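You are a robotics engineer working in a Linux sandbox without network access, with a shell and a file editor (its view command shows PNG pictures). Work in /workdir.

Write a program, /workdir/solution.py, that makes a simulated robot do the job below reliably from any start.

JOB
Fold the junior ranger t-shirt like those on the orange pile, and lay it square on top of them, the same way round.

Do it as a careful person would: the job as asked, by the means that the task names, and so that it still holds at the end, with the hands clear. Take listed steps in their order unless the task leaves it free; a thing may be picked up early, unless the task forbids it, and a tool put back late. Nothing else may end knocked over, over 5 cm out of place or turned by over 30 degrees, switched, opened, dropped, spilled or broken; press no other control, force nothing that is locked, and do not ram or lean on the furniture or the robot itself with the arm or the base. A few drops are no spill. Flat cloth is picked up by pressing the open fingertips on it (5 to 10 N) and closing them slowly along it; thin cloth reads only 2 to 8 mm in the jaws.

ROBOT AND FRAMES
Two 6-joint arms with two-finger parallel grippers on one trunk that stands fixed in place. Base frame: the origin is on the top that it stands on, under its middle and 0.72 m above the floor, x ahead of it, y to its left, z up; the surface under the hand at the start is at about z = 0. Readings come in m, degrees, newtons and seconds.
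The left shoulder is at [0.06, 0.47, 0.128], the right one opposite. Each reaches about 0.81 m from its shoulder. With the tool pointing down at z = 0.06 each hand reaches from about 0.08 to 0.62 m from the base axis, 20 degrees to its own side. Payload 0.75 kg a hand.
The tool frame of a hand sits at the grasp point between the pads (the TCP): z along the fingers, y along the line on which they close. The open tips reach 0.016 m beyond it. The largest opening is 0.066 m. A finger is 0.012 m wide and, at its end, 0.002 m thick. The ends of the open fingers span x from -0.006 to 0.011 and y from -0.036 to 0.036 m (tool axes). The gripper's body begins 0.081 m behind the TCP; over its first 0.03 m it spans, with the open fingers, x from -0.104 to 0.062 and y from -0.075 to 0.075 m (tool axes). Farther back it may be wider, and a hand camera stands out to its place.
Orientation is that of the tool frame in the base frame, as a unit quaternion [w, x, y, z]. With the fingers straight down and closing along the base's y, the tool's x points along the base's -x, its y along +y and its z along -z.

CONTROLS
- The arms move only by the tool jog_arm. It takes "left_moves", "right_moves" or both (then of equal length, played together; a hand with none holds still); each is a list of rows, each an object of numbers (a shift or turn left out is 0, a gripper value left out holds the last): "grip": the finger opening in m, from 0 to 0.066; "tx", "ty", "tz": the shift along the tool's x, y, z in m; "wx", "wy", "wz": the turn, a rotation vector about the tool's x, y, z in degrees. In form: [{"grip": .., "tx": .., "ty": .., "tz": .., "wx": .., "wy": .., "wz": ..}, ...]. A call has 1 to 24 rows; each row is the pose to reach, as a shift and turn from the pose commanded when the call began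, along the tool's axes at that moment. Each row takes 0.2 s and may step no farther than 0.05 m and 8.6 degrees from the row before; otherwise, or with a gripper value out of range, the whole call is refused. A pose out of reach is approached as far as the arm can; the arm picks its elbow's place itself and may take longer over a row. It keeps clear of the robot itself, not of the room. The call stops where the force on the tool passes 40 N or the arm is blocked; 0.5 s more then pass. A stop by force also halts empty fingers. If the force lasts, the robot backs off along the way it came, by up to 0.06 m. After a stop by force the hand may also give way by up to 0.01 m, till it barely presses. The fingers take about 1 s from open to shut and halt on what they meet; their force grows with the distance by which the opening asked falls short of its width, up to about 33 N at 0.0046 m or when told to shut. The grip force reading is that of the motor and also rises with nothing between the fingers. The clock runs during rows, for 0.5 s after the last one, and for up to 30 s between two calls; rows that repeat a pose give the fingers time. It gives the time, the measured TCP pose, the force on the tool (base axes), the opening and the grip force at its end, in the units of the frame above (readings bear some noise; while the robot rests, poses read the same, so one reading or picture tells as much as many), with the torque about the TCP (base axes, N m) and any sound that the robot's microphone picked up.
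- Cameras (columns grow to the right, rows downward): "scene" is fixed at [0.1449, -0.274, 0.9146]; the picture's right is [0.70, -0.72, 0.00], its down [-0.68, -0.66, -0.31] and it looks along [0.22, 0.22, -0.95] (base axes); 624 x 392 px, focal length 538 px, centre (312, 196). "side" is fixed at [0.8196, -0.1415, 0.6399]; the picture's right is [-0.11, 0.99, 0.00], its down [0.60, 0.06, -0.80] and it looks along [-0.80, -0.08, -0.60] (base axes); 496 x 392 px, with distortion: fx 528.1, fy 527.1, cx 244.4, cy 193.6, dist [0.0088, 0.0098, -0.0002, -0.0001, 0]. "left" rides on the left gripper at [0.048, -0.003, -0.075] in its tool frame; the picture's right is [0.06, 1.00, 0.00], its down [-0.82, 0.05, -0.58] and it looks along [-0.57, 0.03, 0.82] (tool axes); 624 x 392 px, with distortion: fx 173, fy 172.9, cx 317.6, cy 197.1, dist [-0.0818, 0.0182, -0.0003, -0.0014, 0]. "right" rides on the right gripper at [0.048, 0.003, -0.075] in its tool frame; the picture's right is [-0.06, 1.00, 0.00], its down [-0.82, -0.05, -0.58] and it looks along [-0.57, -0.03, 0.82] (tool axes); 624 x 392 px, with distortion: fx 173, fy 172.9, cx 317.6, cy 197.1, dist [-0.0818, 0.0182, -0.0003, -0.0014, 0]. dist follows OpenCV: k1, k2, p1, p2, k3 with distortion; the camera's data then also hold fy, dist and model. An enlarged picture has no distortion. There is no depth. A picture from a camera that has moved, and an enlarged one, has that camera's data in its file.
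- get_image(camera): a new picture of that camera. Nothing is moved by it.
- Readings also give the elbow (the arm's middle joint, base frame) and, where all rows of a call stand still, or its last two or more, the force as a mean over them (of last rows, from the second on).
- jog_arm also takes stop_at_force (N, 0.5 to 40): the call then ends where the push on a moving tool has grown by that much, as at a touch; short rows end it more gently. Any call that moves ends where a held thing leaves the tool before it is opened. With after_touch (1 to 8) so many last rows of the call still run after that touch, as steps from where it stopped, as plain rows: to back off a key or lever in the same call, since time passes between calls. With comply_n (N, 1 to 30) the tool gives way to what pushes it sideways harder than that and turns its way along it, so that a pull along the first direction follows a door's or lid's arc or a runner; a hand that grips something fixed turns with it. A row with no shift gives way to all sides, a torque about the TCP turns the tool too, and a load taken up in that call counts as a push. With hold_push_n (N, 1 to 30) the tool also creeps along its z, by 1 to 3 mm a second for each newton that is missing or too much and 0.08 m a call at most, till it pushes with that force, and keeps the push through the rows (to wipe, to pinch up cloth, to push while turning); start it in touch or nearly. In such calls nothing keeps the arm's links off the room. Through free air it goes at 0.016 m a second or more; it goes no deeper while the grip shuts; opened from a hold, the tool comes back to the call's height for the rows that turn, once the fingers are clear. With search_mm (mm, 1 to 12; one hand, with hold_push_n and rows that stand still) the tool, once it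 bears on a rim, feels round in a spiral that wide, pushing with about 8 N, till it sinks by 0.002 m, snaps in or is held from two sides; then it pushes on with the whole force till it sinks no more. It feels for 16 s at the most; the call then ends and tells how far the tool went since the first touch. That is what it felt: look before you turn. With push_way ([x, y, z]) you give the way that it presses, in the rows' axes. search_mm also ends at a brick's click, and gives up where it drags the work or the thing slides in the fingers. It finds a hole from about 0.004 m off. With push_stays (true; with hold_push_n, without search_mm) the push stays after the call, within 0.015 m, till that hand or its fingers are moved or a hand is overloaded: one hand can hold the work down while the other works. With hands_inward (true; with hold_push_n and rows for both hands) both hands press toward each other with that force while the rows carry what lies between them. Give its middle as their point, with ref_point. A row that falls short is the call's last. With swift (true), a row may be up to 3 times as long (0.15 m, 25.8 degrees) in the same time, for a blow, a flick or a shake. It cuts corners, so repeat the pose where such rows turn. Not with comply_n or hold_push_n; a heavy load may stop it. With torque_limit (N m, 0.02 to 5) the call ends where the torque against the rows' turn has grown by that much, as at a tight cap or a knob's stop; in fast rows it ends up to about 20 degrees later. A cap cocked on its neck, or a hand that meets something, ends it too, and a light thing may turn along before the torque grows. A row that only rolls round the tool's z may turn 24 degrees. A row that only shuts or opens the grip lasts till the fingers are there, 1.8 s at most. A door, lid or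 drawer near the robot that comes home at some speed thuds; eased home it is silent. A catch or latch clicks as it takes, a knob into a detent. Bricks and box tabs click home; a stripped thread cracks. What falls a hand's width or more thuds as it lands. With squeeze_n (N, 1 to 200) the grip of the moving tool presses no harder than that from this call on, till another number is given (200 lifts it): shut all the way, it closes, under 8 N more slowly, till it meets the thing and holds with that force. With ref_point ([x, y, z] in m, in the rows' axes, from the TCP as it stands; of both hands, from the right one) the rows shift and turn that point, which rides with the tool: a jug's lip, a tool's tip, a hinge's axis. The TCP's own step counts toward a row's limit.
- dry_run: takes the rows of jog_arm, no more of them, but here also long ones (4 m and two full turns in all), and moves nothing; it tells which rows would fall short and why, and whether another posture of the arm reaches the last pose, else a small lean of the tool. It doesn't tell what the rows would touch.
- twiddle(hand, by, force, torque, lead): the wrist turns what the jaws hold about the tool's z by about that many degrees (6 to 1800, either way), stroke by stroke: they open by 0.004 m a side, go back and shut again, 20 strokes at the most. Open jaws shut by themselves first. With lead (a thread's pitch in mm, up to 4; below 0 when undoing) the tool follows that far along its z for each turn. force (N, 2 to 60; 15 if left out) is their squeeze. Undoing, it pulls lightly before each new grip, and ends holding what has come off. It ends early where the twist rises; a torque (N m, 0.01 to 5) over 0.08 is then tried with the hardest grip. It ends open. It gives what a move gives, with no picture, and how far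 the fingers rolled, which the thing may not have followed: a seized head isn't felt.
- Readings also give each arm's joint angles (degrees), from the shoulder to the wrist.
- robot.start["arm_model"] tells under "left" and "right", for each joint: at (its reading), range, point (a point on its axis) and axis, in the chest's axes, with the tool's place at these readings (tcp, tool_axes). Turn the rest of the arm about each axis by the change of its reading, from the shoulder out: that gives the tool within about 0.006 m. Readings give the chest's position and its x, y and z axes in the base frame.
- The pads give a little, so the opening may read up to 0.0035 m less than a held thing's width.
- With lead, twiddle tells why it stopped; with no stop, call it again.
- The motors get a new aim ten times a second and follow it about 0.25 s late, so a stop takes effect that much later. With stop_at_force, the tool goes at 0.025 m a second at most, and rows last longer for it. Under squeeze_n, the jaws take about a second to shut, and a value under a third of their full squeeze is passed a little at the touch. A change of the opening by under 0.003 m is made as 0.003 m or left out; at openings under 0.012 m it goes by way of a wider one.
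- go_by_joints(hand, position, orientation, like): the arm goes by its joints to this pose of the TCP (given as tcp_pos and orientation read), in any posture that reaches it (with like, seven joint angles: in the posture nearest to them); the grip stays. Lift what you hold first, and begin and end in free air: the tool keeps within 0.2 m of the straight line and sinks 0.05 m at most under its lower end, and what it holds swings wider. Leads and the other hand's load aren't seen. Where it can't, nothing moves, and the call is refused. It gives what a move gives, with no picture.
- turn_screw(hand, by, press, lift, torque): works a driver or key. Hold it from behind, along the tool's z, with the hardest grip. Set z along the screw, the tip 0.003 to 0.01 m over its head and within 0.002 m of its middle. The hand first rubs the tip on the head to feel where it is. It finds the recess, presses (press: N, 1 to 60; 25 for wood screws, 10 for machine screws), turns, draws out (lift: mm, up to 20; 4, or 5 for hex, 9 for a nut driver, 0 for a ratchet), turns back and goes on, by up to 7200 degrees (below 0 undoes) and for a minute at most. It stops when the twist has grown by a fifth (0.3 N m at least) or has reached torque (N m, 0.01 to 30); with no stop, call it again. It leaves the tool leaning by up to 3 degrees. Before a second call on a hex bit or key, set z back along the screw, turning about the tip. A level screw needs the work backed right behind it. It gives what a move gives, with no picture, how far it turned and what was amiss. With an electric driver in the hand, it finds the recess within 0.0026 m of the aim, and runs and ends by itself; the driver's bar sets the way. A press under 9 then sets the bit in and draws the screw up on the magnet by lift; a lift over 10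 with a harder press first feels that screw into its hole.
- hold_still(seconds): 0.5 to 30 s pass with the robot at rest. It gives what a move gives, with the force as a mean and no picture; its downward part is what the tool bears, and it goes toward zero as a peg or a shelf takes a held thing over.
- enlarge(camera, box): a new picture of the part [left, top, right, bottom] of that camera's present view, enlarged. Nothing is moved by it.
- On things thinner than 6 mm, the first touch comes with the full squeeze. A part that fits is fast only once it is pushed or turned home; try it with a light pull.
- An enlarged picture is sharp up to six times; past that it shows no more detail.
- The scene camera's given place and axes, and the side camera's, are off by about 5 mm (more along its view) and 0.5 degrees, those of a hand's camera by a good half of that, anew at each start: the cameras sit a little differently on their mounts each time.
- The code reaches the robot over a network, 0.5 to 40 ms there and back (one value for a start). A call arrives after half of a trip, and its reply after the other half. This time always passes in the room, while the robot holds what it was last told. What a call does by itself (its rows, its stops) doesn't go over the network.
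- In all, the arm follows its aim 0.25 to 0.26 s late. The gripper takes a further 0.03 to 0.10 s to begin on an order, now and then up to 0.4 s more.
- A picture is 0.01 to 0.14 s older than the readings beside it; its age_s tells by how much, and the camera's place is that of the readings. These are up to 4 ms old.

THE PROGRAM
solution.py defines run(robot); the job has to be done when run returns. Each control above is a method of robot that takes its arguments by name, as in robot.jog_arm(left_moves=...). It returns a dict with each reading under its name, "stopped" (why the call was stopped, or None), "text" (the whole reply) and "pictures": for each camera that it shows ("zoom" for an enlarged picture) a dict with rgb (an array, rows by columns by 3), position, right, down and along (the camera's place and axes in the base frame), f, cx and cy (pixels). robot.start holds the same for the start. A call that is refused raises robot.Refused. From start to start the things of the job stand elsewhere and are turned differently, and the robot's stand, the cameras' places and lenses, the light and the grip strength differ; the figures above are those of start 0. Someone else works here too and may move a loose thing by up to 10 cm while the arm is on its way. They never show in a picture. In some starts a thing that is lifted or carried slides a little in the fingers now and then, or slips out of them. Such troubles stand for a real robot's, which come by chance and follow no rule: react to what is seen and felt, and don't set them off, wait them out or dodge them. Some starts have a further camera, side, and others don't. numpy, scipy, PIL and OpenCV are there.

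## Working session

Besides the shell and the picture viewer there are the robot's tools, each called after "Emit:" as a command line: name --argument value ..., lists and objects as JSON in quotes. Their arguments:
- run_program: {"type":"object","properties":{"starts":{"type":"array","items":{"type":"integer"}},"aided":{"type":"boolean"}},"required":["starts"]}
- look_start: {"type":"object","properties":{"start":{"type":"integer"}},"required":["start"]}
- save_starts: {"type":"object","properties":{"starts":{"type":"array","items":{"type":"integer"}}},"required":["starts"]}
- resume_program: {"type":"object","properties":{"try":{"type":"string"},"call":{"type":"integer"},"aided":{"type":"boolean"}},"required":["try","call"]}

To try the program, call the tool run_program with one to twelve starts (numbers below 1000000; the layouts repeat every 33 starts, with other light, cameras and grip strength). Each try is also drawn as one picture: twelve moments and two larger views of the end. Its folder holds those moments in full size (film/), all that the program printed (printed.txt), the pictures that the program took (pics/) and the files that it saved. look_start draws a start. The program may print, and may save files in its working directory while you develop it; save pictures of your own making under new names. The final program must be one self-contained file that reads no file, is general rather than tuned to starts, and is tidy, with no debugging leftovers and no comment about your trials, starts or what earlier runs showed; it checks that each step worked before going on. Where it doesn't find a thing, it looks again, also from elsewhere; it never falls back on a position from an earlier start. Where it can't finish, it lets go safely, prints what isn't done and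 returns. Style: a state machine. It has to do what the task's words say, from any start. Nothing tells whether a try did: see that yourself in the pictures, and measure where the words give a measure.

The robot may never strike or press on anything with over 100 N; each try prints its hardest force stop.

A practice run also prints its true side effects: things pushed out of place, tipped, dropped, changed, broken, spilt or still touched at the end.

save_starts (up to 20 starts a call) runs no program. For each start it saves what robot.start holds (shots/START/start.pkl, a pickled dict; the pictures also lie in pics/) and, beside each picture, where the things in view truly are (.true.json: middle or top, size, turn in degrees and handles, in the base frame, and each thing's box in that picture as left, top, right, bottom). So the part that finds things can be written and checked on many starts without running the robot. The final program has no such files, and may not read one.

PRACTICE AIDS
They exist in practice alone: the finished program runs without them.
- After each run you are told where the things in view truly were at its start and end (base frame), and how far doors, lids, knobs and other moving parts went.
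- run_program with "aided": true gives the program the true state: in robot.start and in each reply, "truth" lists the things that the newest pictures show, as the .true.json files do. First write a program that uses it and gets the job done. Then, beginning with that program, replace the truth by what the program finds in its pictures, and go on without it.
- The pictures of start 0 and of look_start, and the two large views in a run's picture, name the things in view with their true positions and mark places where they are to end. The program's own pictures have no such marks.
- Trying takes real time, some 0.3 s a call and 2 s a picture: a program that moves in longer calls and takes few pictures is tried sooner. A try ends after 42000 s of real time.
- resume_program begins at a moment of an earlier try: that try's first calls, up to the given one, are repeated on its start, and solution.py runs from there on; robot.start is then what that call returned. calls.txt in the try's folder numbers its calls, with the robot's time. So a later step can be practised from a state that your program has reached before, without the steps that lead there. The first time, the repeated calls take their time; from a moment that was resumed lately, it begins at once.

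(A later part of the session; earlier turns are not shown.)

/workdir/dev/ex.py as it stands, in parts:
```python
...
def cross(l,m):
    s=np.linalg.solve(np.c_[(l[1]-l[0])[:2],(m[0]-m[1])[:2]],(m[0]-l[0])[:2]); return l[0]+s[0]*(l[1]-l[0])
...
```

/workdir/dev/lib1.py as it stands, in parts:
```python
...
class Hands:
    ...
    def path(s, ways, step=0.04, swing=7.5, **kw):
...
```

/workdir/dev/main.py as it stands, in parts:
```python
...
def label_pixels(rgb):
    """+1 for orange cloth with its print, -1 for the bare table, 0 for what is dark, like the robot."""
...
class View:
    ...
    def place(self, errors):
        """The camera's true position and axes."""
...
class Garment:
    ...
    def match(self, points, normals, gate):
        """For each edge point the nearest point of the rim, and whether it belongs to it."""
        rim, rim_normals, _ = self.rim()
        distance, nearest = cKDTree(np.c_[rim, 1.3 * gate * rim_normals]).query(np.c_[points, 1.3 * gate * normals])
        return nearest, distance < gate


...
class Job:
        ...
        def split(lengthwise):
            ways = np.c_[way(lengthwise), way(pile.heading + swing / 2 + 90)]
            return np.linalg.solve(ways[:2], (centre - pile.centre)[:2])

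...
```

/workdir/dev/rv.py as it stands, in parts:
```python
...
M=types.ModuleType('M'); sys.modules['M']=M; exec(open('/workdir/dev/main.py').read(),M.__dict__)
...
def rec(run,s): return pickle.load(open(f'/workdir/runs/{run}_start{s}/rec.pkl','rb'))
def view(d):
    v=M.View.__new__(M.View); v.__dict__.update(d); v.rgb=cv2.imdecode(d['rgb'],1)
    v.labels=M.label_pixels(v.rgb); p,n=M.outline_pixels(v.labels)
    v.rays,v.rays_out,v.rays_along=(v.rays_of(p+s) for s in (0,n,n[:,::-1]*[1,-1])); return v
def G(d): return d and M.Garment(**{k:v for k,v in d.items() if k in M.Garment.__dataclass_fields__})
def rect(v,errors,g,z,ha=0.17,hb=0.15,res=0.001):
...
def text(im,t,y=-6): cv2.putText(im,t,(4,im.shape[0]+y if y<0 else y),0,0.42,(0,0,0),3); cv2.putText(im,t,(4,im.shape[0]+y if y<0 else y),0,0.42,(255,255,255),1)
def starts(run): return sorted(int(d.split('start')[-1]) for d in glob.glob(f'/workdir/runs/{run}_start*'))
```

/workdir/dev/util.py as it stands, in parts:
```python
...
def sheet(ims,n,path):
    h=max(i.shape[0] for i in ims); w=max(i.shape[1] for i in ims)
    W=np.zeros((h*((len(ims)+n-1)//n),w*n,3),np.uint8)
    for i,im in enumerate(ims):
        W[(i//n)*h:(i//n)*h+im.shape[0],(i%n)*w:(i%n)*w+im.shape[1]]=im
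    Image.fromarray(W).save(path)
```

Emit:
run_program --starts '[34,35,36,37,38,39,40,41,42,43,44,45]' --aided true

```text
start 34: the program ran to its end; ended at 95 s after 85 calls; force stops 0; side effects: ranger tee is still touched; picture: runs/016_start34/film.png
truly, at the start (base frame, m): orange t-shirt middle [0.264, -0.101, 0.002], its own corners (two of the hem, then the upper outer ends) [[0.525, -0.216, 0.002], [0.456, 0.11, 0.002], [0.099, 0.122, 0.003], [0.204, -0.372, 0.003]], the middle of its top edge [0.066, -0.143, 0.002], 100% lying open; folded orange t-shirt middle [0.283, 0.332, 0.031], turned 112.0 degrees; folded orange t-shirt middle [0.286, 0.329, 0.01], turned 110.0 degrees
truly, at the end (base frame, m): orange t-shirt middle [0.291, -0.091, 0.268], its own corners (two of the hem, then the upper outer ends) [[0.304, -0.192, 0.31], [0.29, -0.196, 0.133], [0.272, -0.092, 0.053], [0.319, -0.117, 0.251]], the middle of its top edge [0.28, -0.197, 0.295], 10% lying open

start 35: the program ran to its end; ended at 94 s after 85 calls; force stops 0; side effects: ranger tee is still touched; picture: runs/016_start35/film.png
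truly, at the start (base frame, m): orange t-shirt middle [0.264, -0.101, 0.002], its own corners (two of the hem, then the upper outer ends) [[0.525, -0.216, 0.002], [0.456, 0.11, 0.002], [0.099, 0.122, 0.003], [0.204, -0.372, 0.003]], the middle of its top edge [0.066, -0.143, 0.002], 100% lying open; folded orange t-shirt middle [0.348, 0.357, 0.031], turned 79.0 degrees; folded orange t-shirt middle [0.35, 0.357, 0.01], turned 76.0 degrees
truly, at the end (base frame, m): orange t-shirt middle [0.278, -0.092, 0.273], its own corners (two of the hem, then the upper outer ends) [[0.287, -0.19, 0.309], [0.273, -0.189, 0.145], [0.266, -0.097, 0.058], [0.306, -0.122, 0.242]], the middle of its top edge [0.267, -0.205, 0.3], 9% lying open

start 36: the program ran to its end; ended at 110 s after 85 calls; force stops 0; side effects: ranger tee is still touched; picture: runs/016_start36/film.png
truly, at the start (base frame, m): orange t-shirt middle [0.264, -0.101, 0.002], its own corners (two of the hem, then the upper outer ends) [[0.525, -0.216, 0.002], [0.456, 0.11, 0.002], [0.099, 0.122, 0.003], [0.204, -0.372, 0.003]], the middle of its top edge [0.066, -0.143, 0.002], 100% lying open; folded orange t-shirt middle [0.28, 0.242, 0.031], turned 78.0 degrees; folded orange t-shirt middle [0.282, 0.241, 0.01], turned 75.0 degrees
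truly, at the end (base frame, m): orange t-shirt middle [0.288, -0.091, 0.272], its own corners (two of the hem, then the upper outer ends) [[0.298, -0.186, 0.316], [0.301, -0.19, 0.147], [0.272, -0.104, 0.053], [0.318, -0.109, 0.249]], the middle of its top edge [0.278, -0.199, 0.301], 9% lying open; folded orange t-shirt middle [0.279, 0.243, 0.031], turned 78.0 degrees

start 37: the program ran to its end; ended at 99 s after 86 calls; force stops 0; side effects: ranger tee is still touched; picture: runs/016_start37/film.png
truly, at the start (base frame, m): orange t-shirt middle [0.264, -0.101, 0.002], its own corners (two of the hem, then the upper outer ends) [[0.525, -0.216, 0.002], [0.456, 0.11, 0.002], [0.099, 0.122, 0.003], [0.204, -0.372, 0.003]], the middle of its top edge [0.066, -0.143, 0.002], 100% lying open; folded orange t-shirt middle [0.335, 0.336, 0.031], turned 100.0 degrees; folded orange t-shirt middle [0.335, 0.326, 0.01], turned 98.0 degrees
truly, at the end (base frame, m): orange t-shirt middle [0.291, -0.08, 0.261], its own corners (two of the hem, then the upper outer ends) [[0.296, -0.168, 0.309], [0.347, -0.144, 0.135], [0.261, -0.101, 0.045], [0.331, -0.113, 0.246]], the middle of its top edge [0.288, -0.205, 0.286], 13% lying open

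start 38: the program ran to its end; ended at 100 s after 85 calls; force stops 0; side effects: ranger tee is still touched; picture: runs/016_start38/film.png
truly, at the start (base frame, m): orange t-shirt middle [0.264, -0.101, 0.002], its own corners (two of the hem, then the upper outer ends) [[0.525, -0.216, 0.002], [0.456, 0.11, 0.002], [0.099, 0.122, 0.003], [0.204, -0.372, 0.003]], the middle of its top edge [0.066, -0.143, 0.002], 100% lying open; folded orange t-shirt middle [0.327, 0.264, 0.031], turned 117.0 degrees; folded orange t-shirt middle [0.33, 0.265, 0.01], turned 115.0 degrees
truly, at the end (base frame, m): orange t-shirt middle [0.284, -0.099, 0.26], its own corners (two of the hem, then the upper outer ends) [[0.287, -0.198, 0.312], [0.273, -0.21, 0.132], [0.256, -0.118, 0.043], [0.313, -0.123, 0.242]], the middle of its top edge [0.265, -0.209, 0.292], 10% lying open

start 39: the program ran to its end; ended at 101 s after 85 calls; force stops 0; side effects: ranger tee is still touched; picture: runs/016_start39/film.png
truly, at the start (base frame, m): orange t-shirt middle [0.264, -0.101, 0.002], its own corners (two of the hem, then the upper outer ends) [[0.525, -0.216, 0.002], [0.456, 0.11, 0.002], [0.099, 0.122, 0.003], [0.204, -0.372, 0.003]], the middle of its top edge [0.066, -0.143, 0.002], 100% lying open; folded orange t-shirt middle [0.347, 0.326, 0.031], turned 80.0 degrees; folded orange t-shirt middle [0.349, 0.327, 0.01], turned 78.0 degrees
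truly, at the end (base frame, m): orange t-shirt middle [0.304, -0.101, 0.261], its own corners (two of the hem, then the upper outer ends) [[0.301, -0.18, 0.301], [0.332, -0.202, 0.137], [0.283, -0.138, 0.05], [0.347, -0.115, 0.245]], the middle of its top edge [0.292, -0.21, 0.304], 11% lying open

start 40: the program ran to its end; ended at 98 s after 85 calls; force stops 0; side effects: ranger tee is still touched; picture: runs/016_start40/film.png
truly, at the start (base frame, m): orange t-shirt middle [0.264, -0.101, 0.002], its own corners (two of the hem, then the upper outer ends) [[0.525, -0.216, 0.002], [0.456, 0.11, 0.002], [0.099, 0.122, 0.003], [0.204, -0.372, 0.003]], the middle of its top edge [0.066, -0.143, 0.002], 100% lying open; folded orange t-shirt middle [0.349, 0.336, 0.031], turned 86.0 degrees; folded orange t-shirt middle [0.351, 0.336, 0.01], turned 83.0 degrees
truly, at the end (base frame, m): orange t-shirt middle [0.295, -0.095, 0.271], its own corners (two of the hem, then the upper outer ends) [[0.295, -0.193, 0.311], [0.308, -0.196, 0.141], [0.276, -0.11, 0.052], [0.325, -0.112, 0.248]], the middle of its top edge [0.279, -0.209, 0.298], 9% lying open

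start 41: the program ran to its end; ended at 99 s after 85 calls; force stops 0; side effects: ranger tee is still touched; picture: runs/016_start41/film.png
truly, at the start (base frame, m): orange t-shirt middle [0.264, -0.101, 0.002], its own corners (two of the hem, then the upper outer ends) [[0.525, -0.216, 0.002], [0.456, 0.11, 0.002], [0.099, 0.122, 0.003], [0.204, -0.372, 0.003]], the middle of its top edge [0.066, -0.143, 0.002], 100% lying open; folded orange t-shirt middle [0.36, 0.339, 0.031], turned 79.0 degrees; folded orange t-shirt middle [0.362, 0.34, 0.01], turned 77.0 degrees
truly, at the end (base frame, m): orange t-shirt middle [0.291, -0.099, 0.267], its own corners (two of the hem, then the upper outer ends) [[0.295, -0.192, 0.324], [0.306, -0.205, 0.14], [0.281, -0.129, 0.051], [0.315, -0.123, 0.249]], the middle of its top edge [0.281, -0.207, 0.304], 9% lying open

start 42: the program ran to its end; ended at 99 s after 85 calls; force stops 0; side effects: ranger tee is still touched; picture: runs/016_start42/film.png
truly, at the start (base frame, m): orange t-shirt middle [0.264, -0.101, 0.002], its own corners (two of the hem, then the upper outer ends) [[0.525, -0.216, 0.002], [0.456, 0.11, 0.002], [0.099, 0.122, 0.003], [0.204, -0.372, 0.003]], the middle of its top edge [0.066, -0.143, 0.002], 100% lying open; folded orange t-shirt middle [0.361, 0.287, 0.031], turned 110.0 degrees; folded orange t-shirt middle [0.363, 0.282, 0.01], turned 107.0 degrees
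truly, at the end (base frame, m): orange t-shirt middle [0.277, -0.097, 0.272], its own corners (two of the hem, then the upper outer ends) [[0.285, -0.197, 0.307], [0.281, -0.2, 0.143], [0.264, -0.108, 0.058], [0.304, -0.122, 0.24]], the middle of its top edge [0.27, -0.209, 0.303], 8% lying open

start 43: the program ran to its end; ended at 98 s after 85 calls; force stops 0; side effects: ranger tee is still touched; picture: runs/016_start43/film.png
truly, at the start (base frame, m): orange t-shirt middle [0.264, -0.101, 0.002], its own corners (two of the hem, then the upper outer ends) [[0.525, -0.216, 0.002], [0.456, 0.11, 0.002], [0.099, 0.122, 0.003], [0.204, -0.372, 0.003]], the middle of its top edge [0.066, -0.143, 0.002], 100% lying open; folded orange t-shirt middle [0.271, 0.313, 0.031], turned 111.0 degrees; folded orange t-shirt middle [0.273, 0.308, 0.01], turned 108.0 degrees
truly, at the end (base frame, m): orange t-shirt middle [0.292, -0.099, 0.261], its own corners (two of the hem, then the upper outer ends) [[0.305, -0.189, 0.311], [0.291, -0.205, 0.133], [0.27, -0.121, 0.043], [0.32, -0.122, 0.244]], the middle of its top edge [0.275, -0.21, 0.292], 10% lying open

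start 44: the program ran to its end; ended at 106 s after 85 calls; force stops 0; side effects: ranger tee is still touched; picture: runs/016_start44/film.png
truly, at the start (base frame, m): orange t-shirt middle [0.264, -0.101, 0.002], its own corners (two of the hem, then the upper outer ends) [[0.525, -0.216, 0.002], [0.456, 0.11, 0.002], [0.099, 0.122, 0.003], [0.204, -0.372, 0.003]], the middle of its top edge [0.066, -0.143, 0.002], 100% lying open; folded orange t-shirt middle [0.285, 0.318, 0.031], turned 77.0 degrees; folded orange t-shirt middle [0.286, 0.317, 0.01], turned 74.0 degrees
truly, at the end (base frame, m): orange t-shirt middle [0.279, -0.088, 0.275], its own corners (two of the hem, then the upper outer ends) [[0.283, -0.192, 0.321], [0.283, -0.182, 0.149], [0.265, -0.098, 0.057], [0.31, -0.115, 0.252]], the middle of its top edge [0.267, -0.201, 0.302], 9% lying open

start 45: the program ran to its end; ended at 99 s after 86 calls; force stops 0; side effects: ranger tee is still touched; picture: runs/016_start45/film.png
truly, at the start (base frame, m): orange t-shirt middle [0.264, -0.101, 0.002], its own corners (two of the hem, then the upper outer ends) [[0.525, -0.216, 0.002], [0.456, 0.11, 0.002], [0.099, 0.122, 0.003], [0.204, -0.372, 0.003]], the middle of its top edge [0.066, -0.143, 0.002], 100% lying open; folded orange t-shirt middle [0.335, 0.38, 0.031], turned 92.0 degrees; folded orange t-shirt middle [0.336, 0.377, 0.01], turned 89.0 degrees
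truly, at the end (base frame, m): orange t-shirt middle [0.301, -0.087, 0.271], its own corners (two of the hem, then the upper outer ends) [[0.304, -0.18, 0.322], [0.321, -0.179, 0.14], [0.283, -0.115, 0.052], [0.332, -0.105, 0.256]], the middle of its top edge [0.291, -0.2, 0.304], 9% lying open
```

```bash
cd /workdir/dev && cat > w2.py <<'E'
from rv import *
import os
if os.path.exists('/tmp/a.png'): os.remove('/tmp/a.png')
ims=[]; run=sys.argv[1]
for s in list(map(int,sys.argv[2:])) or starts(run):
    R=rec(run,s)
    for i,b in enumerate(R.get('side',[])):
        im=cv2.imdecode(b,1); m=(M.label_pixels(im)>0).astype(np.uint8)
        n,lab,st,cen=cv2.connectedComponentsWithStats(m[:260]); cx=int(np.clip(cen[1+np.argmax(st[1:,4])][0],130,366)) if i==0 else cx
        im=im[0:300,cx-130:cx+130].astype(float); im=np.clip(im*(190/np.percentile(im[...,0][m[0:300,cx-130:cx+130]>0],90)),0,255).astype(np.uint8)
        im=cv2.resize(im,(208,240)); text(im,f'{s} {i} '+(str(R['var']) if i==0 else '')); ims.append(im)
sheet(ims,7,'/tmp/a.png')
E
python3 w2.py 016 34 37 38 39 40 43
```

```text
(no output)
```

View /tmp/a.png

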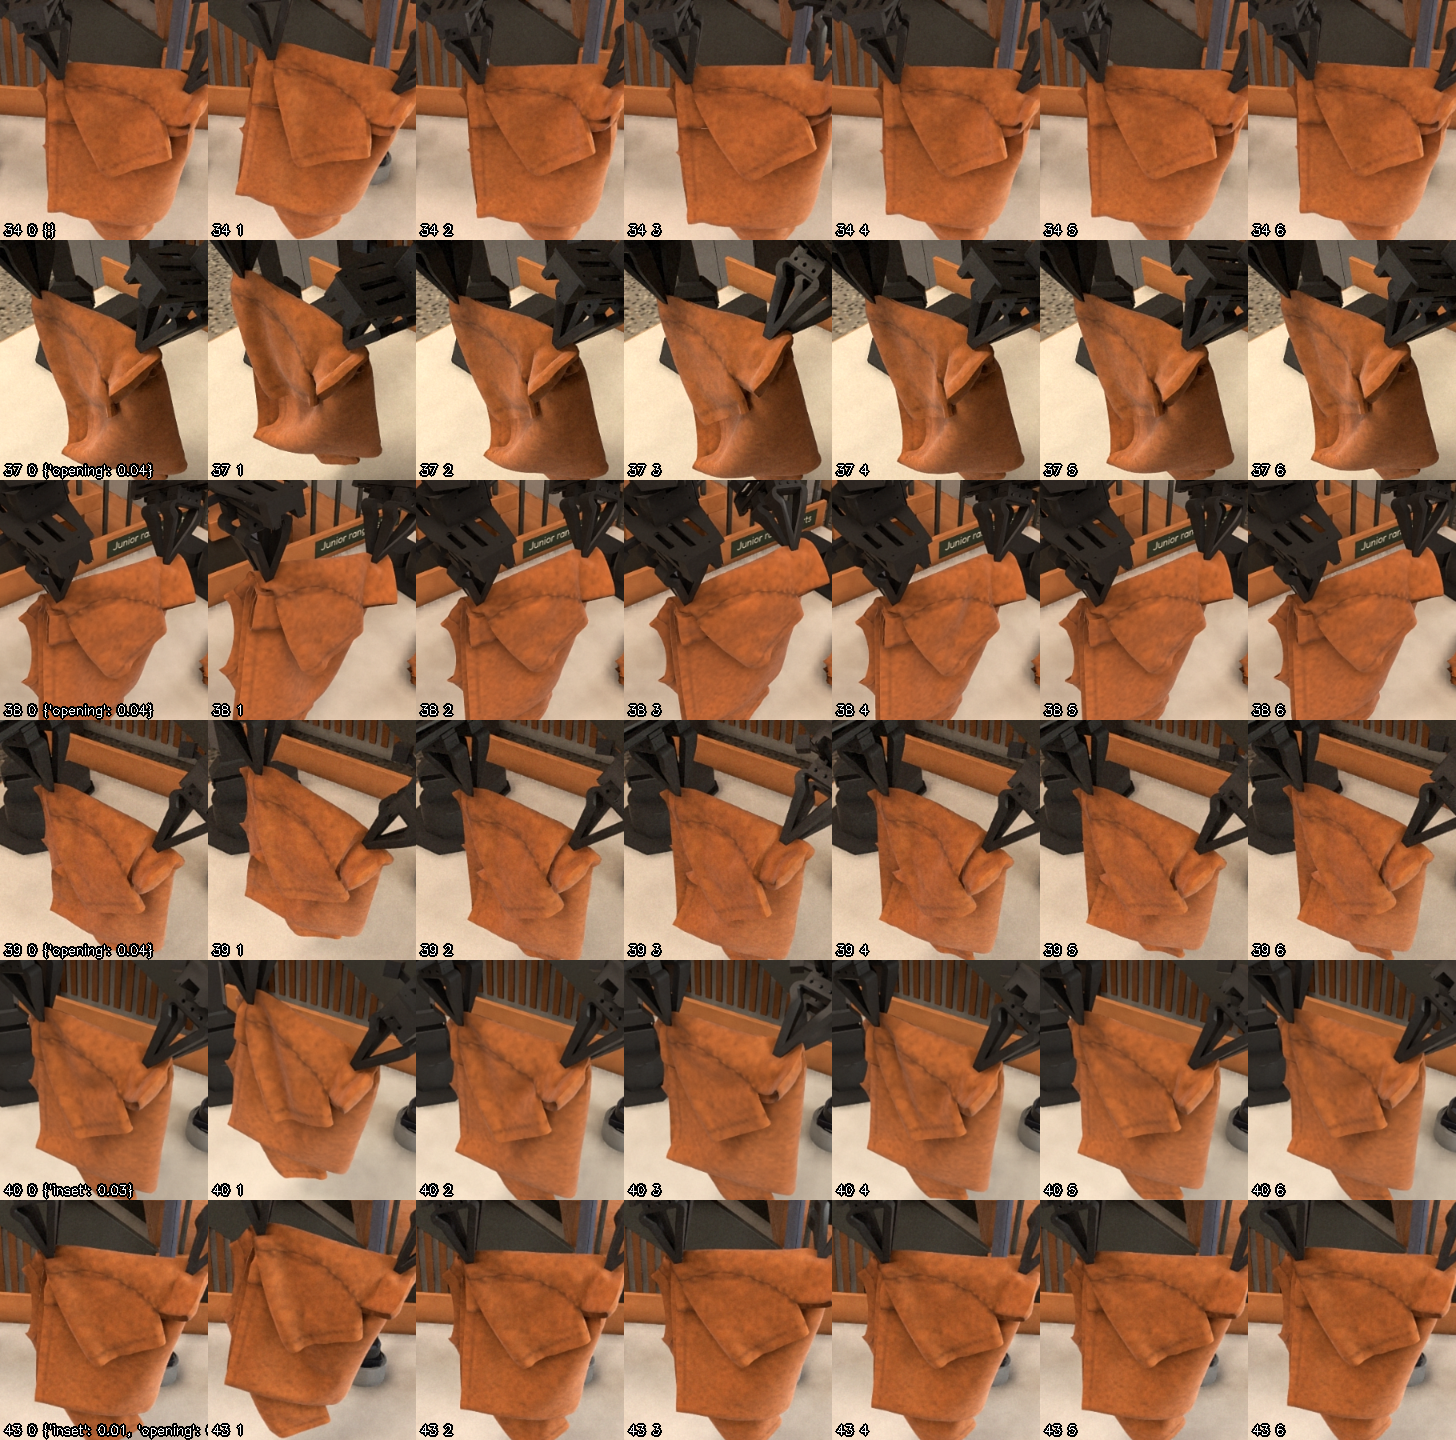

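```bash
cd /workdir/dev && cat > w3.py <<'E'
from rv import *
import os
if os.path.exists('/tmp/a.png'): os.remove('/tmp/a.png')
ims=[]; run=sys.argv[1]; cam=sys.argv[2]
for s in list(map(int,sys.argv[3:])) or starts(run):
    R=rec(run,s); V=[d for d in R['views'] if d['state']=='stack' and d['camera']==cam]
    for i,d in enumerate(V):
        im=cv2.imdecode(d['rgb'],1); m=M.label_pixels(im)>0
        im=np.clip(im*(190/np.percentile(im[...,0][m],80)),0,255).astype(np.uint8)
        if cam!='scene': im=cv2.resize(im[0:240,270:480],(210,240))
        else:
            if i==0: y,x=np.nonzero(m[:,:520]); cx,cy=int(np.clip(np.median(x),120,504)),int(np.clip(np.median(y),120,272))
            im=cv2.resize(im[cy-120:cy+120,cx-120:cx+120],(210,210))
        text(im,f'{s} {i} '+(' '.join(f'{k[:2]}{v}' for k,v in R['var'].items()) if i==0 else '')); ims.append(im)
sheet(ims,len(V),'/tmp/a.png')
E
python3 w3.py 016 left 34 37 38 39 40 43; python3 - <<'E'
import sys; sys.path.insert(0,'/workdir/dev')
from rv import *
for s in starts('016'):
    R=rec('016',s); V=[d for d in R['views'] if d['state']=='stack' and d['camera']=='left']
    print(s,R['var'],[ [t for t in d['truth'] if 'size' not in t][0]['lies_open'] for d in V])
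print(V[0]['truth'][0])
E
```

```text
34 {} [0.1, 0.11, 0.09, 0.1, 0.09, 0.1, 0.1]
35 {} [0.09, 0.09, 0.09, 0.09, 0.09, 0.09, 0.09]
36 {} [0.1, 0.11, 0.09, 0.09, 0.09, 0.1, 0.09]
37 {'opening': 0.04} [0.12, 0.13, 0.12, 0.12, 0.12, 0.13, 0.13]
38 {'opening': 0.04} [0.1, 0.1, 0.09, 0.09, 0.1, 0.1, 0.1]
39 {'opening': 0.04} [0.11, 0.11, 0.1, 0.11, 0.11, 0.11, 0.11]
40 {'inset': 0.03} [0.09, 0.1, 0.09, 0.09, 0.09, 0.09, 0.09]
41 {'inset': 0.03, 'opening': 0.066} [0.09, 0.1, 0.09, 0.09, 0.09, 0.09, 0.09]
42 {'inset': 0.01} [0.09, 0.09, 0.09, 0.09, 0.09, 0.09, 0.08]
43 {'inset': 0.01, 'opening': 0.04} [0.1, 0.11, 0.1, 0.1, 0.1, 0.1, 0.1]
44 {'opening': 0.066} [0.08, 0.09, 0.09, 0.1, 0.09, 0.08, 0.09]
45 {'inset': 0.014, 'opening': 0.066} [0.1, 0.1, 0.1, 0.09, 0.09, 0.09, 0.09]
{'name': 'orange t-shirt', 'centre': [0.302, -0.09, 0.27], 'corners': [[0.337, -0.002, 0.375], [0.268, -0.005, 0.136], [0.286, -0.22, 0.251], [0.328, -0.186, 0.157]], 'top_z': 0.396, 'own_corners': [[0.301, -0.179, 0.321], [0.322, -0.184, 0.141], [0.284, -0.121, 0.05], [0.338, -0.103, 0.258]], 'lies_open': 0.1, 'neck': [0.291, -0.201, 0.304]}
```

View /tmp/a.png

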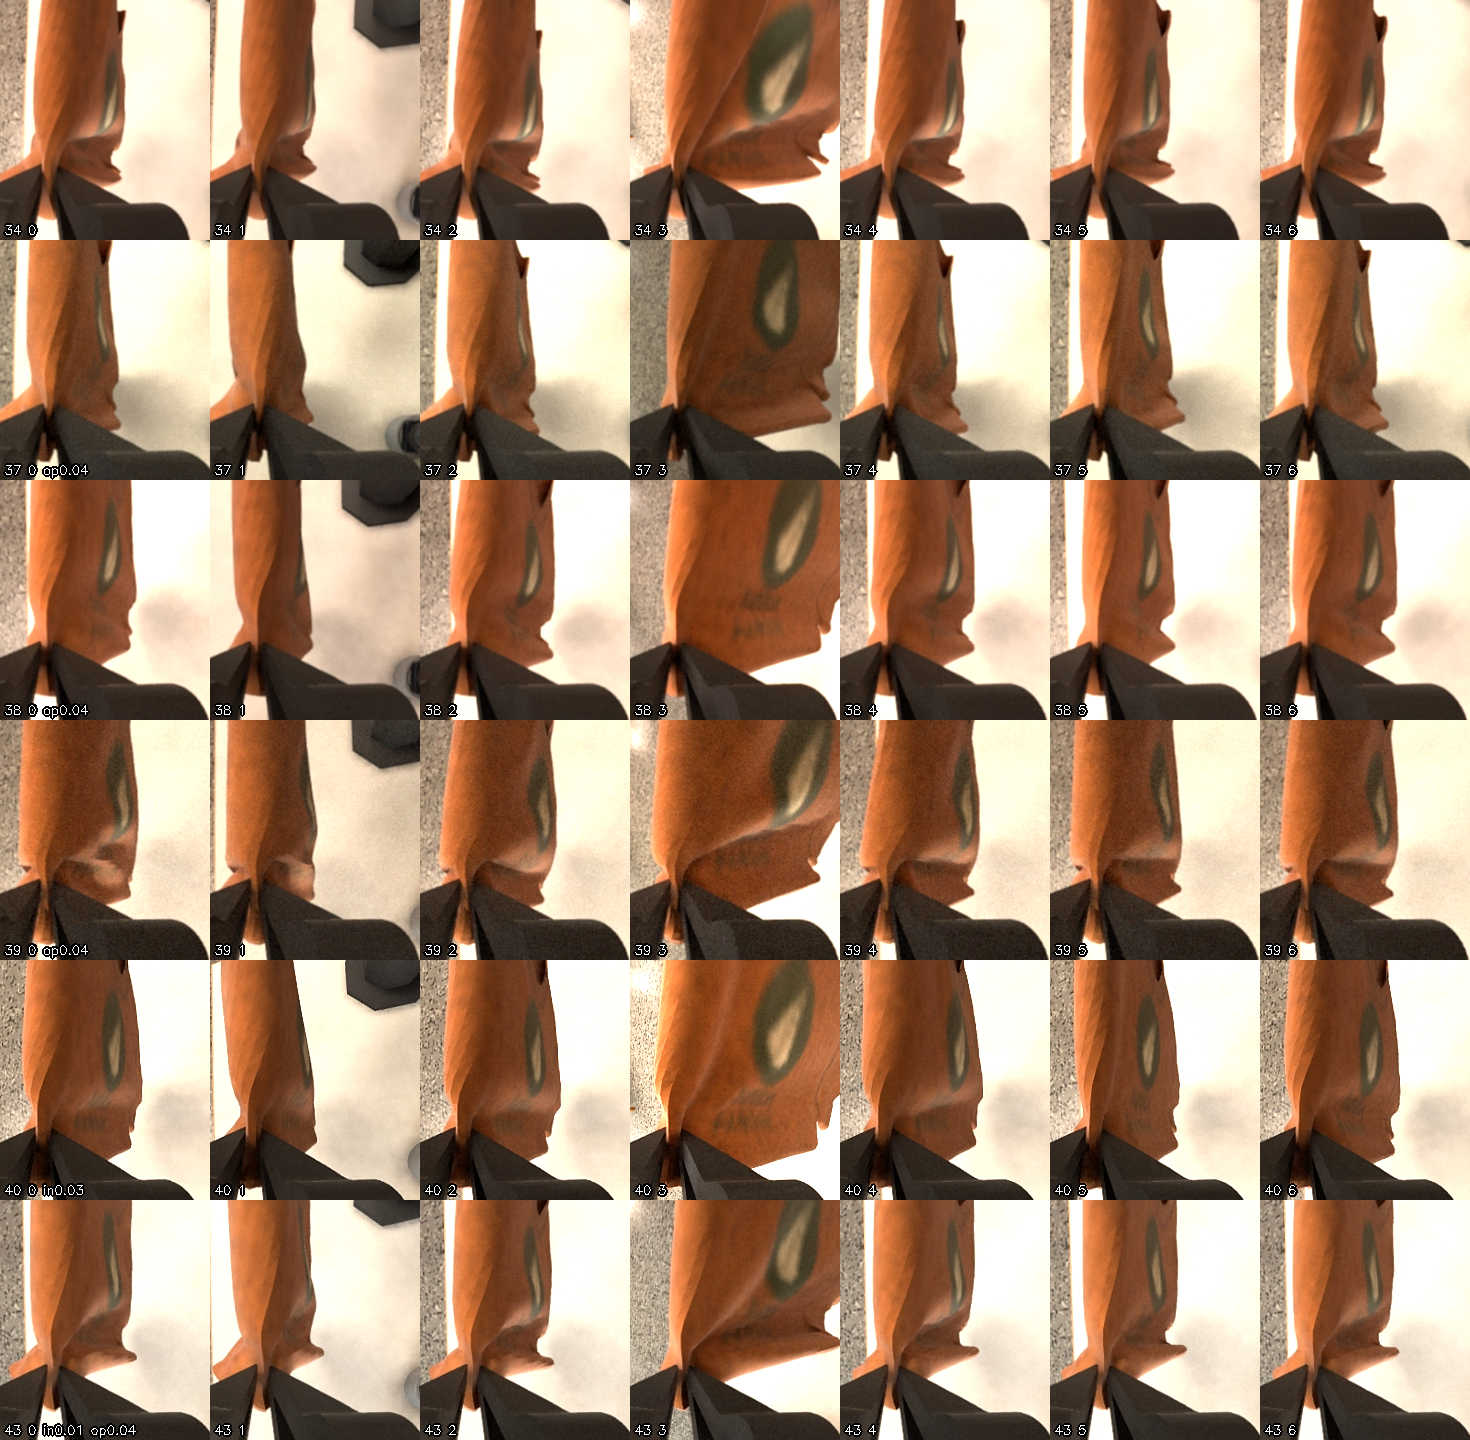

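```bash
cd /workdir/dev && cat > w4.py <<'E'
from rv import *
import re
run=sys.argv[1]
for s in starts(run):
    R=rec(run,s); V=[d for d in R['views'] if d['state']=='stack' and d['camera']=='left']
    out=[]
    for d in V:
        t=[t for t in d['truth'] if 'size' not in t][0]; C=np.array(t['corners']); O=np.array(t['own_corners'])
        far=max(C,key=lambda c:np.linalg.norm(c-O[1])-3*abs(c[2]-O[1][2]))
        out.append(round(np.linalg.norm(far-O[1])*1000))
    ts=[d for d in R['views'] if d['state']=='take_side'][-1]; t=[t for t in ts['truth'] if 'size' not in t][0]
    L=[l for l in open(f'/workdir/runs/{run}_start{s}/log.txt') if re.match(r'\[.*\] take_side',l)]
    P=[[np.array(x.split(),float) for x in re.findall(r'\| [lr] \[([^\]]*)\]',l)] for l in L[-3:-1]]
    C=np.array(t['corners']); F=C[np.argsort(-C[:,1])[:2]]; F=F[np.argsort(F[:,0])]; u=(F[1]-F[0]); u[2]=0; u/=np.linalg.norm(u); n=np.array([u[1],-u[0],0]); mid=F.mean(0)
    f=lambda p:np.round([(p-mid)@n*1000,(p-mid)@u*1000]).astype(int)
    print(s,out,'L',f(P[0][0]),f(P[1][0]),'R',f(P[0][1]),f(P[1][1]),'neck',f(np.array(t['neck'])),'hem',f(np.array(t['own_corners'][0])),f(np.array(t['own_corners'][1])),re.findall(r'w([\d.]+)',L[-1]),' '.join(f'{k[:2]}{v}' for k,v in R['var'].items()))
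E
python3 w4.py 016; python3 w4.py 015
```

```text
34 [189, 11, 185, 190, 180, 185, 190] L [19 94] [24 93] R [182  98] [177  95] neck [204  -5] hem [189 176] [ 215 -144] ['5.2', '4.8'] 
35 [182, 11, 178, 194, 179, 187, 183] L [-14  88] [-7 83] R [146  94] [144  94] neck [178  -1] hem [150 173] [ 170 -153] ['7.0', '5.9'] 
36 [197, 28, 197, 199, 195, 196, 195] L [ 17 100] [21 97] R [176 102] [172  99] neck [204   1] hem [186 168] [ 192 -144] ['7.6', '6.4'] 
37 [189, 190, 186, 184, 185, 186, 186] L [21 94] [25 93] R [182  96] [180  95] neck [220  -5] hem [182 167] [ 193 -161] ['4.9', '4.4'] op0.04
38 [11, 11, 195, 205, 192, 192, 191] L [23 98] [27 96] R [183  98] [182  96] neck [211  -5] hem [196 169] [ 207 -159] ['6.2', '6.4'] op0.04
39 [190, 11, 12, 12, 184, 188, 183] L [ 5 76] [11 76] R [162  87] [159  85] neck [195  -5] hem [165 156] [ 202 -159] ['6.1', '4.5'] op0.04
40 [200, 11, 199, 202, 199, 201, 201] L [30 92] [36 89] R [183  89] [179  86] neck [210  -5] hem [195 158] [ 205 -158] ['5.9', '5.9'] in0.03
41 [12, 12, 188, 195, 12, 196, 192] L [ 29 116] [ 36 112] R [181 102] [176  99] neck [197  -1] hem [189 173] [ 176 -153] ['6.7', '7.2'] in0.03 op0.066
42 [198, 200, 195, 203, 192, 197, 193] L [ 6 83] [11 82] R [178  88] [175  86] neck [208  -5] hem [191 169] [ 206 -155] ['6.3', '6.5'] in0.01
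43 [108, 12, 182, 174, 112, 114, 112] L [  6 103] [ 11 102] R [181 106] [177 104] neck [211   0] hem [180 166] [ 203 -150] ['6.2', '6.2'] in0.01 op0.04
44 [105, 10, 193, 196, 193, 196, 194] L [14 99] [21 95] R [177 105] [172 103] neck [211   0] hem [184 176] [ 181 -128] ['6.8', '7.0'] op0.066
45 [187, 18, 185, 186, 184, 185, 185] L [12 97] [18 97] R [179  97] [174  94] neck [209   0] hem [179 173] [ 168 -110] ['5.9', '6.9'] in0.014 op0.066
34 [196, 189, 117] L [-8 82] [-4 82] R [158 101] [153  99] neck [193  -9] hem [165 159] [ 204 -154] ['6.4', '5.6'] te0.002
35 [115, 201, 165] L [20 94] [25 91] R [181  93] [179  91] neck [210  -4] hem [189 170] [ 199 -156] ['7.0', '6.6'] te0.008
36 [199, 197, 168] L [12 97] [18 95] R [175 100] [171  97] neck [202   2] hem [184 168] [ 194 -144] ['7.5', '7.0'] te0.008 wa12
37 [180, 181, 152] L [15 89] [21 87] R [179  96] [176  95] neck [214   0] hem [188 154] [ 190 -162] ['5.3', '6.1'] te0.014
38 [104, 203, 177] L [-6 76] [-1 74] R [157  93] [154  90] neck [191  -6] hem [146 168] [ 204 -153] ['6.4', '6.8'] te0.014 wa12
39 [120, 193, 159] L [-9 72] [-3 70] R [152  93] [150  91] neck [194   4] hem [156 168] [ 195 -155] ['6.1', '6.1'] te0.02
40 [11, 190, 170] L [-17  89] [-10  88] R [147  92] [144  89] neck [179  -1] hem [153 172] [ 176 -152] ['4.9', '6.6'] op0.04 te0.008
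41 [196, 187, 180] L [21 98] [26 97] R [184 101] [180  98] neck [211   0] hem [192 160] [ 206 -152] ['4.4', '6.6'] op0.04 te0.014
42 [109, 200, 174] L [-10  72] [-4 72] R [154  87] [152  84] neck [189  10] hem [169 141] [ 202 -141] ['4.7', '7.0'] op0.034 te0.01
43 [187, 178, 165] L [ 15 100] [ 21 100] R [179 102] [175 100] neck [214  -6] hem [185 170] [ 166 -116] ['7.4', '6.2'] te0.01 fi(-0.115, 0.31) se(0.0, 0.23)
44 [184, 182, 155] L [ 5 93] [10 92] R [173  96] [169  93] neck [209  -1] hem [183 170] [ 176 -111] ['7.5', '5.5'] te0.01 in0.016
45 [28, 178, 139] L [24 95] [31 92] R [177  96] [173  93] neck [211   3] hem [179 173] [ 177 -126] ['6.3', '5.9'] te0.014 in0.03
```

```bash
cd /workdir/dev && cat > w5.py <<'E'
from rv import *
import os
if os.path.exists('/tmp/a.png'): os.remove('/tmp/a.png')
ims=[]; run=sys.argv[1]
for s in list(map(int,sys.argv[2:])) or starts(run):
    R=rec(run,s); V=[d for d in R['views'] if d['state']=='stack' and d['camera']=='left']
    d=V[3]; im=cv2.imdecode(d['rgb'],1); m=M.label_pixels(im)>0
    im=np.clip(im*(190/np.percentile(im[...,0][m],80)),0,255).astype(np.uint8); im=im[0:240,280:520].copy()
    text(im,f'{s} '+' '.join(f'{k[:2]}{v}' for k,v in R['var'].items())); ims.append(im)
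    d=[d for d in R['views'] if d['state']=='take_side' and d['camera']=='scene'][0]; l=[l for l in R['loc'] if l['state']=='take_side'][-1]
    im,to=rect(view(d),l['errors'],G(l['found']),0.008,0.16,0.28,0.00135); ims.append(im[:,:240].copy()); ims.append(im[:,-240:].copy())
sheet(ims,6,'/tmp/a.png')
E
python3 w5.py 016
```

```text
(no output)
```

View /tmp/a.png

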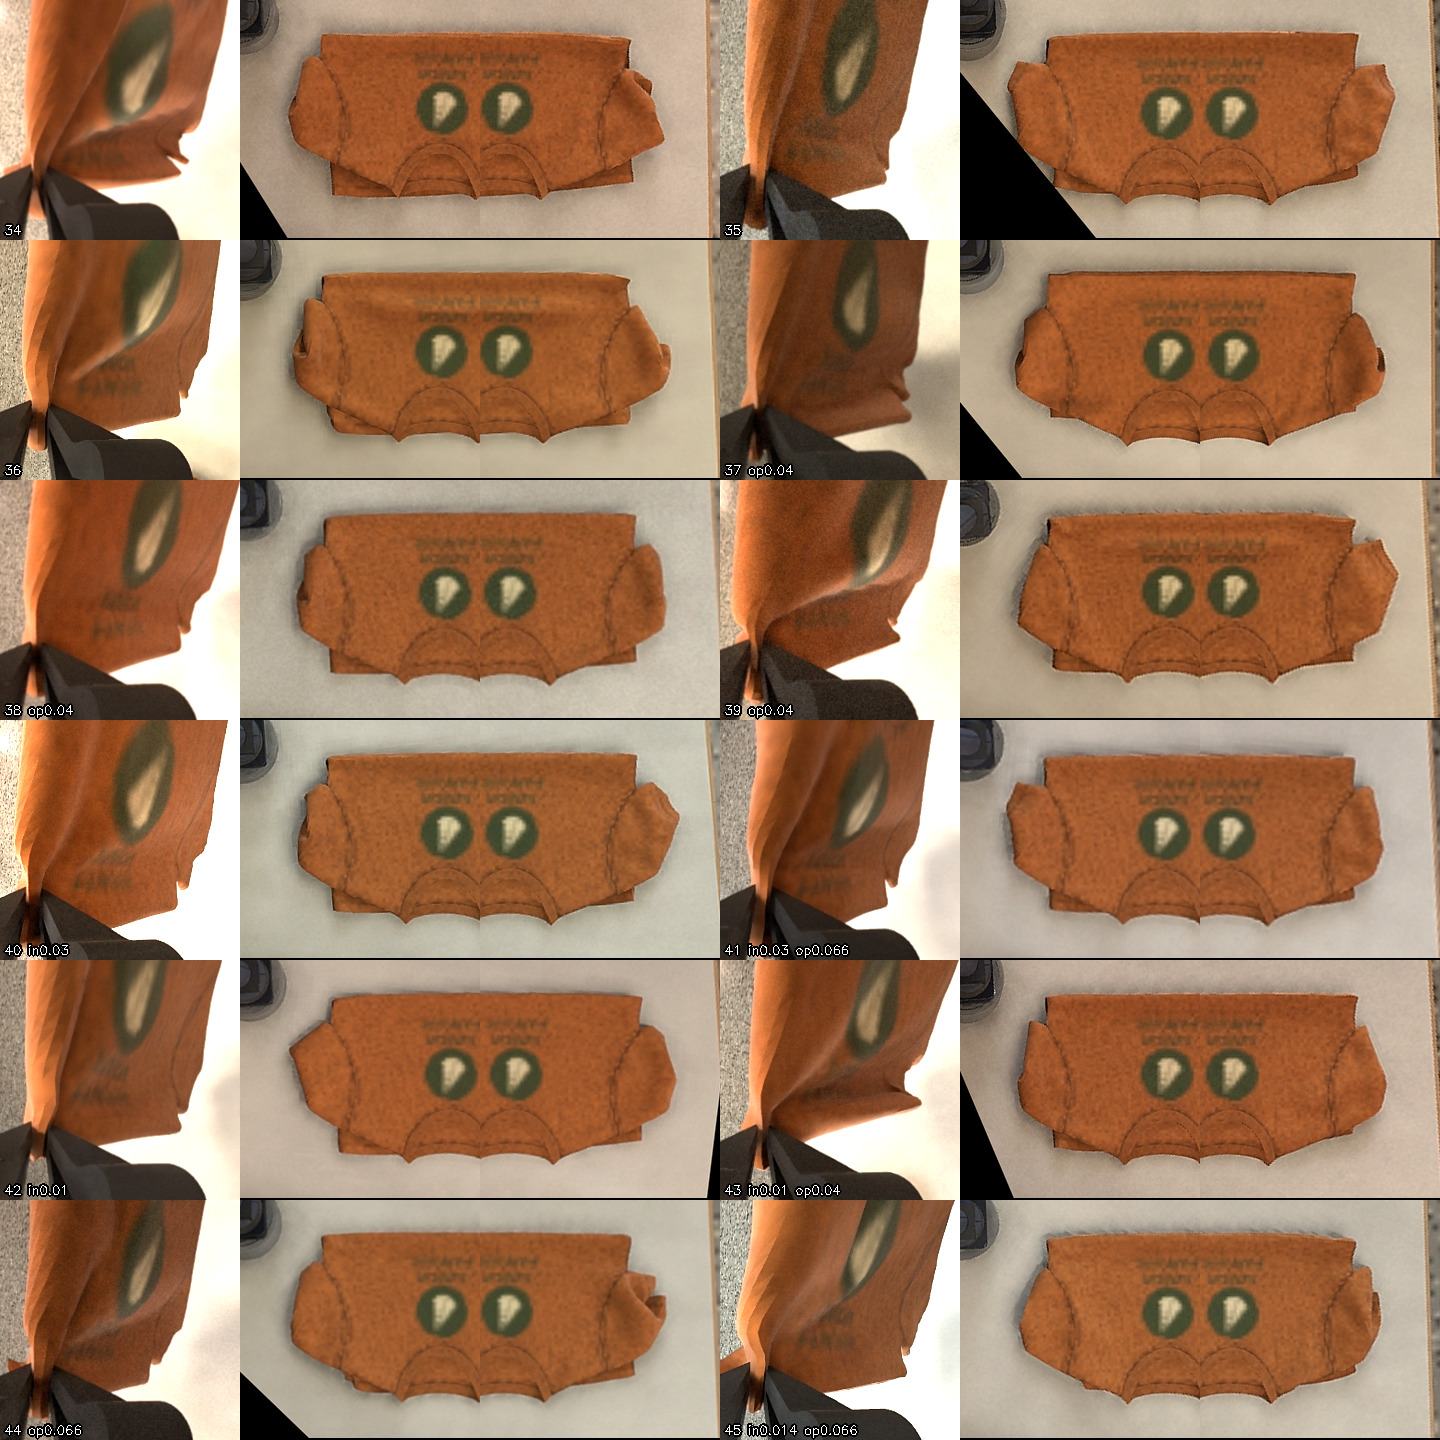

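```bash
cd /workdir/dev && cat > w6.py <<'E'
from rv import *
import os
if os.path.exists('/tmp/a.png'): os.remove('/tmp/a.png')
ims=[]; run=sys.argv[1]; idx=eval(sys.argv[2])
for s in list(map(int,sys.argv[3:])) or starts(run):
    R=rec(run,s); V=[d for d in R['views'] if d['state']=='stack' and d['camera']=='scene']
    for i in idx:
        d=V[i]; v=view(d); pos,A=v.place(R['loc'][-1]['errors']); t=[t for t in d['truth'] if 'size' not in t][0]
        c=np.array(t['centre']); f=c-pos; f/=np.linalg.norm(f); dn=-M.UP+f*f[2]; dn/=np.linalg.norm(dn); rt=np.cross(dn,f)
        a,b=np.meshgrid(np.arange(-180,180)*0.00085,np.arange(-150,150)*0.00085)
        L=((c+a[...,None]*rt+b[...,None]*dn-pos).reshape(-1,3))@A
        px=cv2.projectPoints(L,np.zeros(3),np.zeros(3),v.lens,v.distortion)[0][:,0]
        im=cv2.remap(v.rgb,px.reshape(*a.shape,2).astype(np.float32),None,cv2.INTER_CUBIC); m=M.label_pixels(im)>0
        im=np.clip(im*(190/np.percentile(im[...,0][m],80)),0,255).astype(np.uint8)
        text(im,f'{s} {i} '+' '.join(f'{k[:2]}{v}' for k,v in R['var'].items())); ims.append(im)
sheet(ims,4,'/tmp/a.png')
E
python3 w6.py 016 "(0,)"
```

```text
(no output)
```

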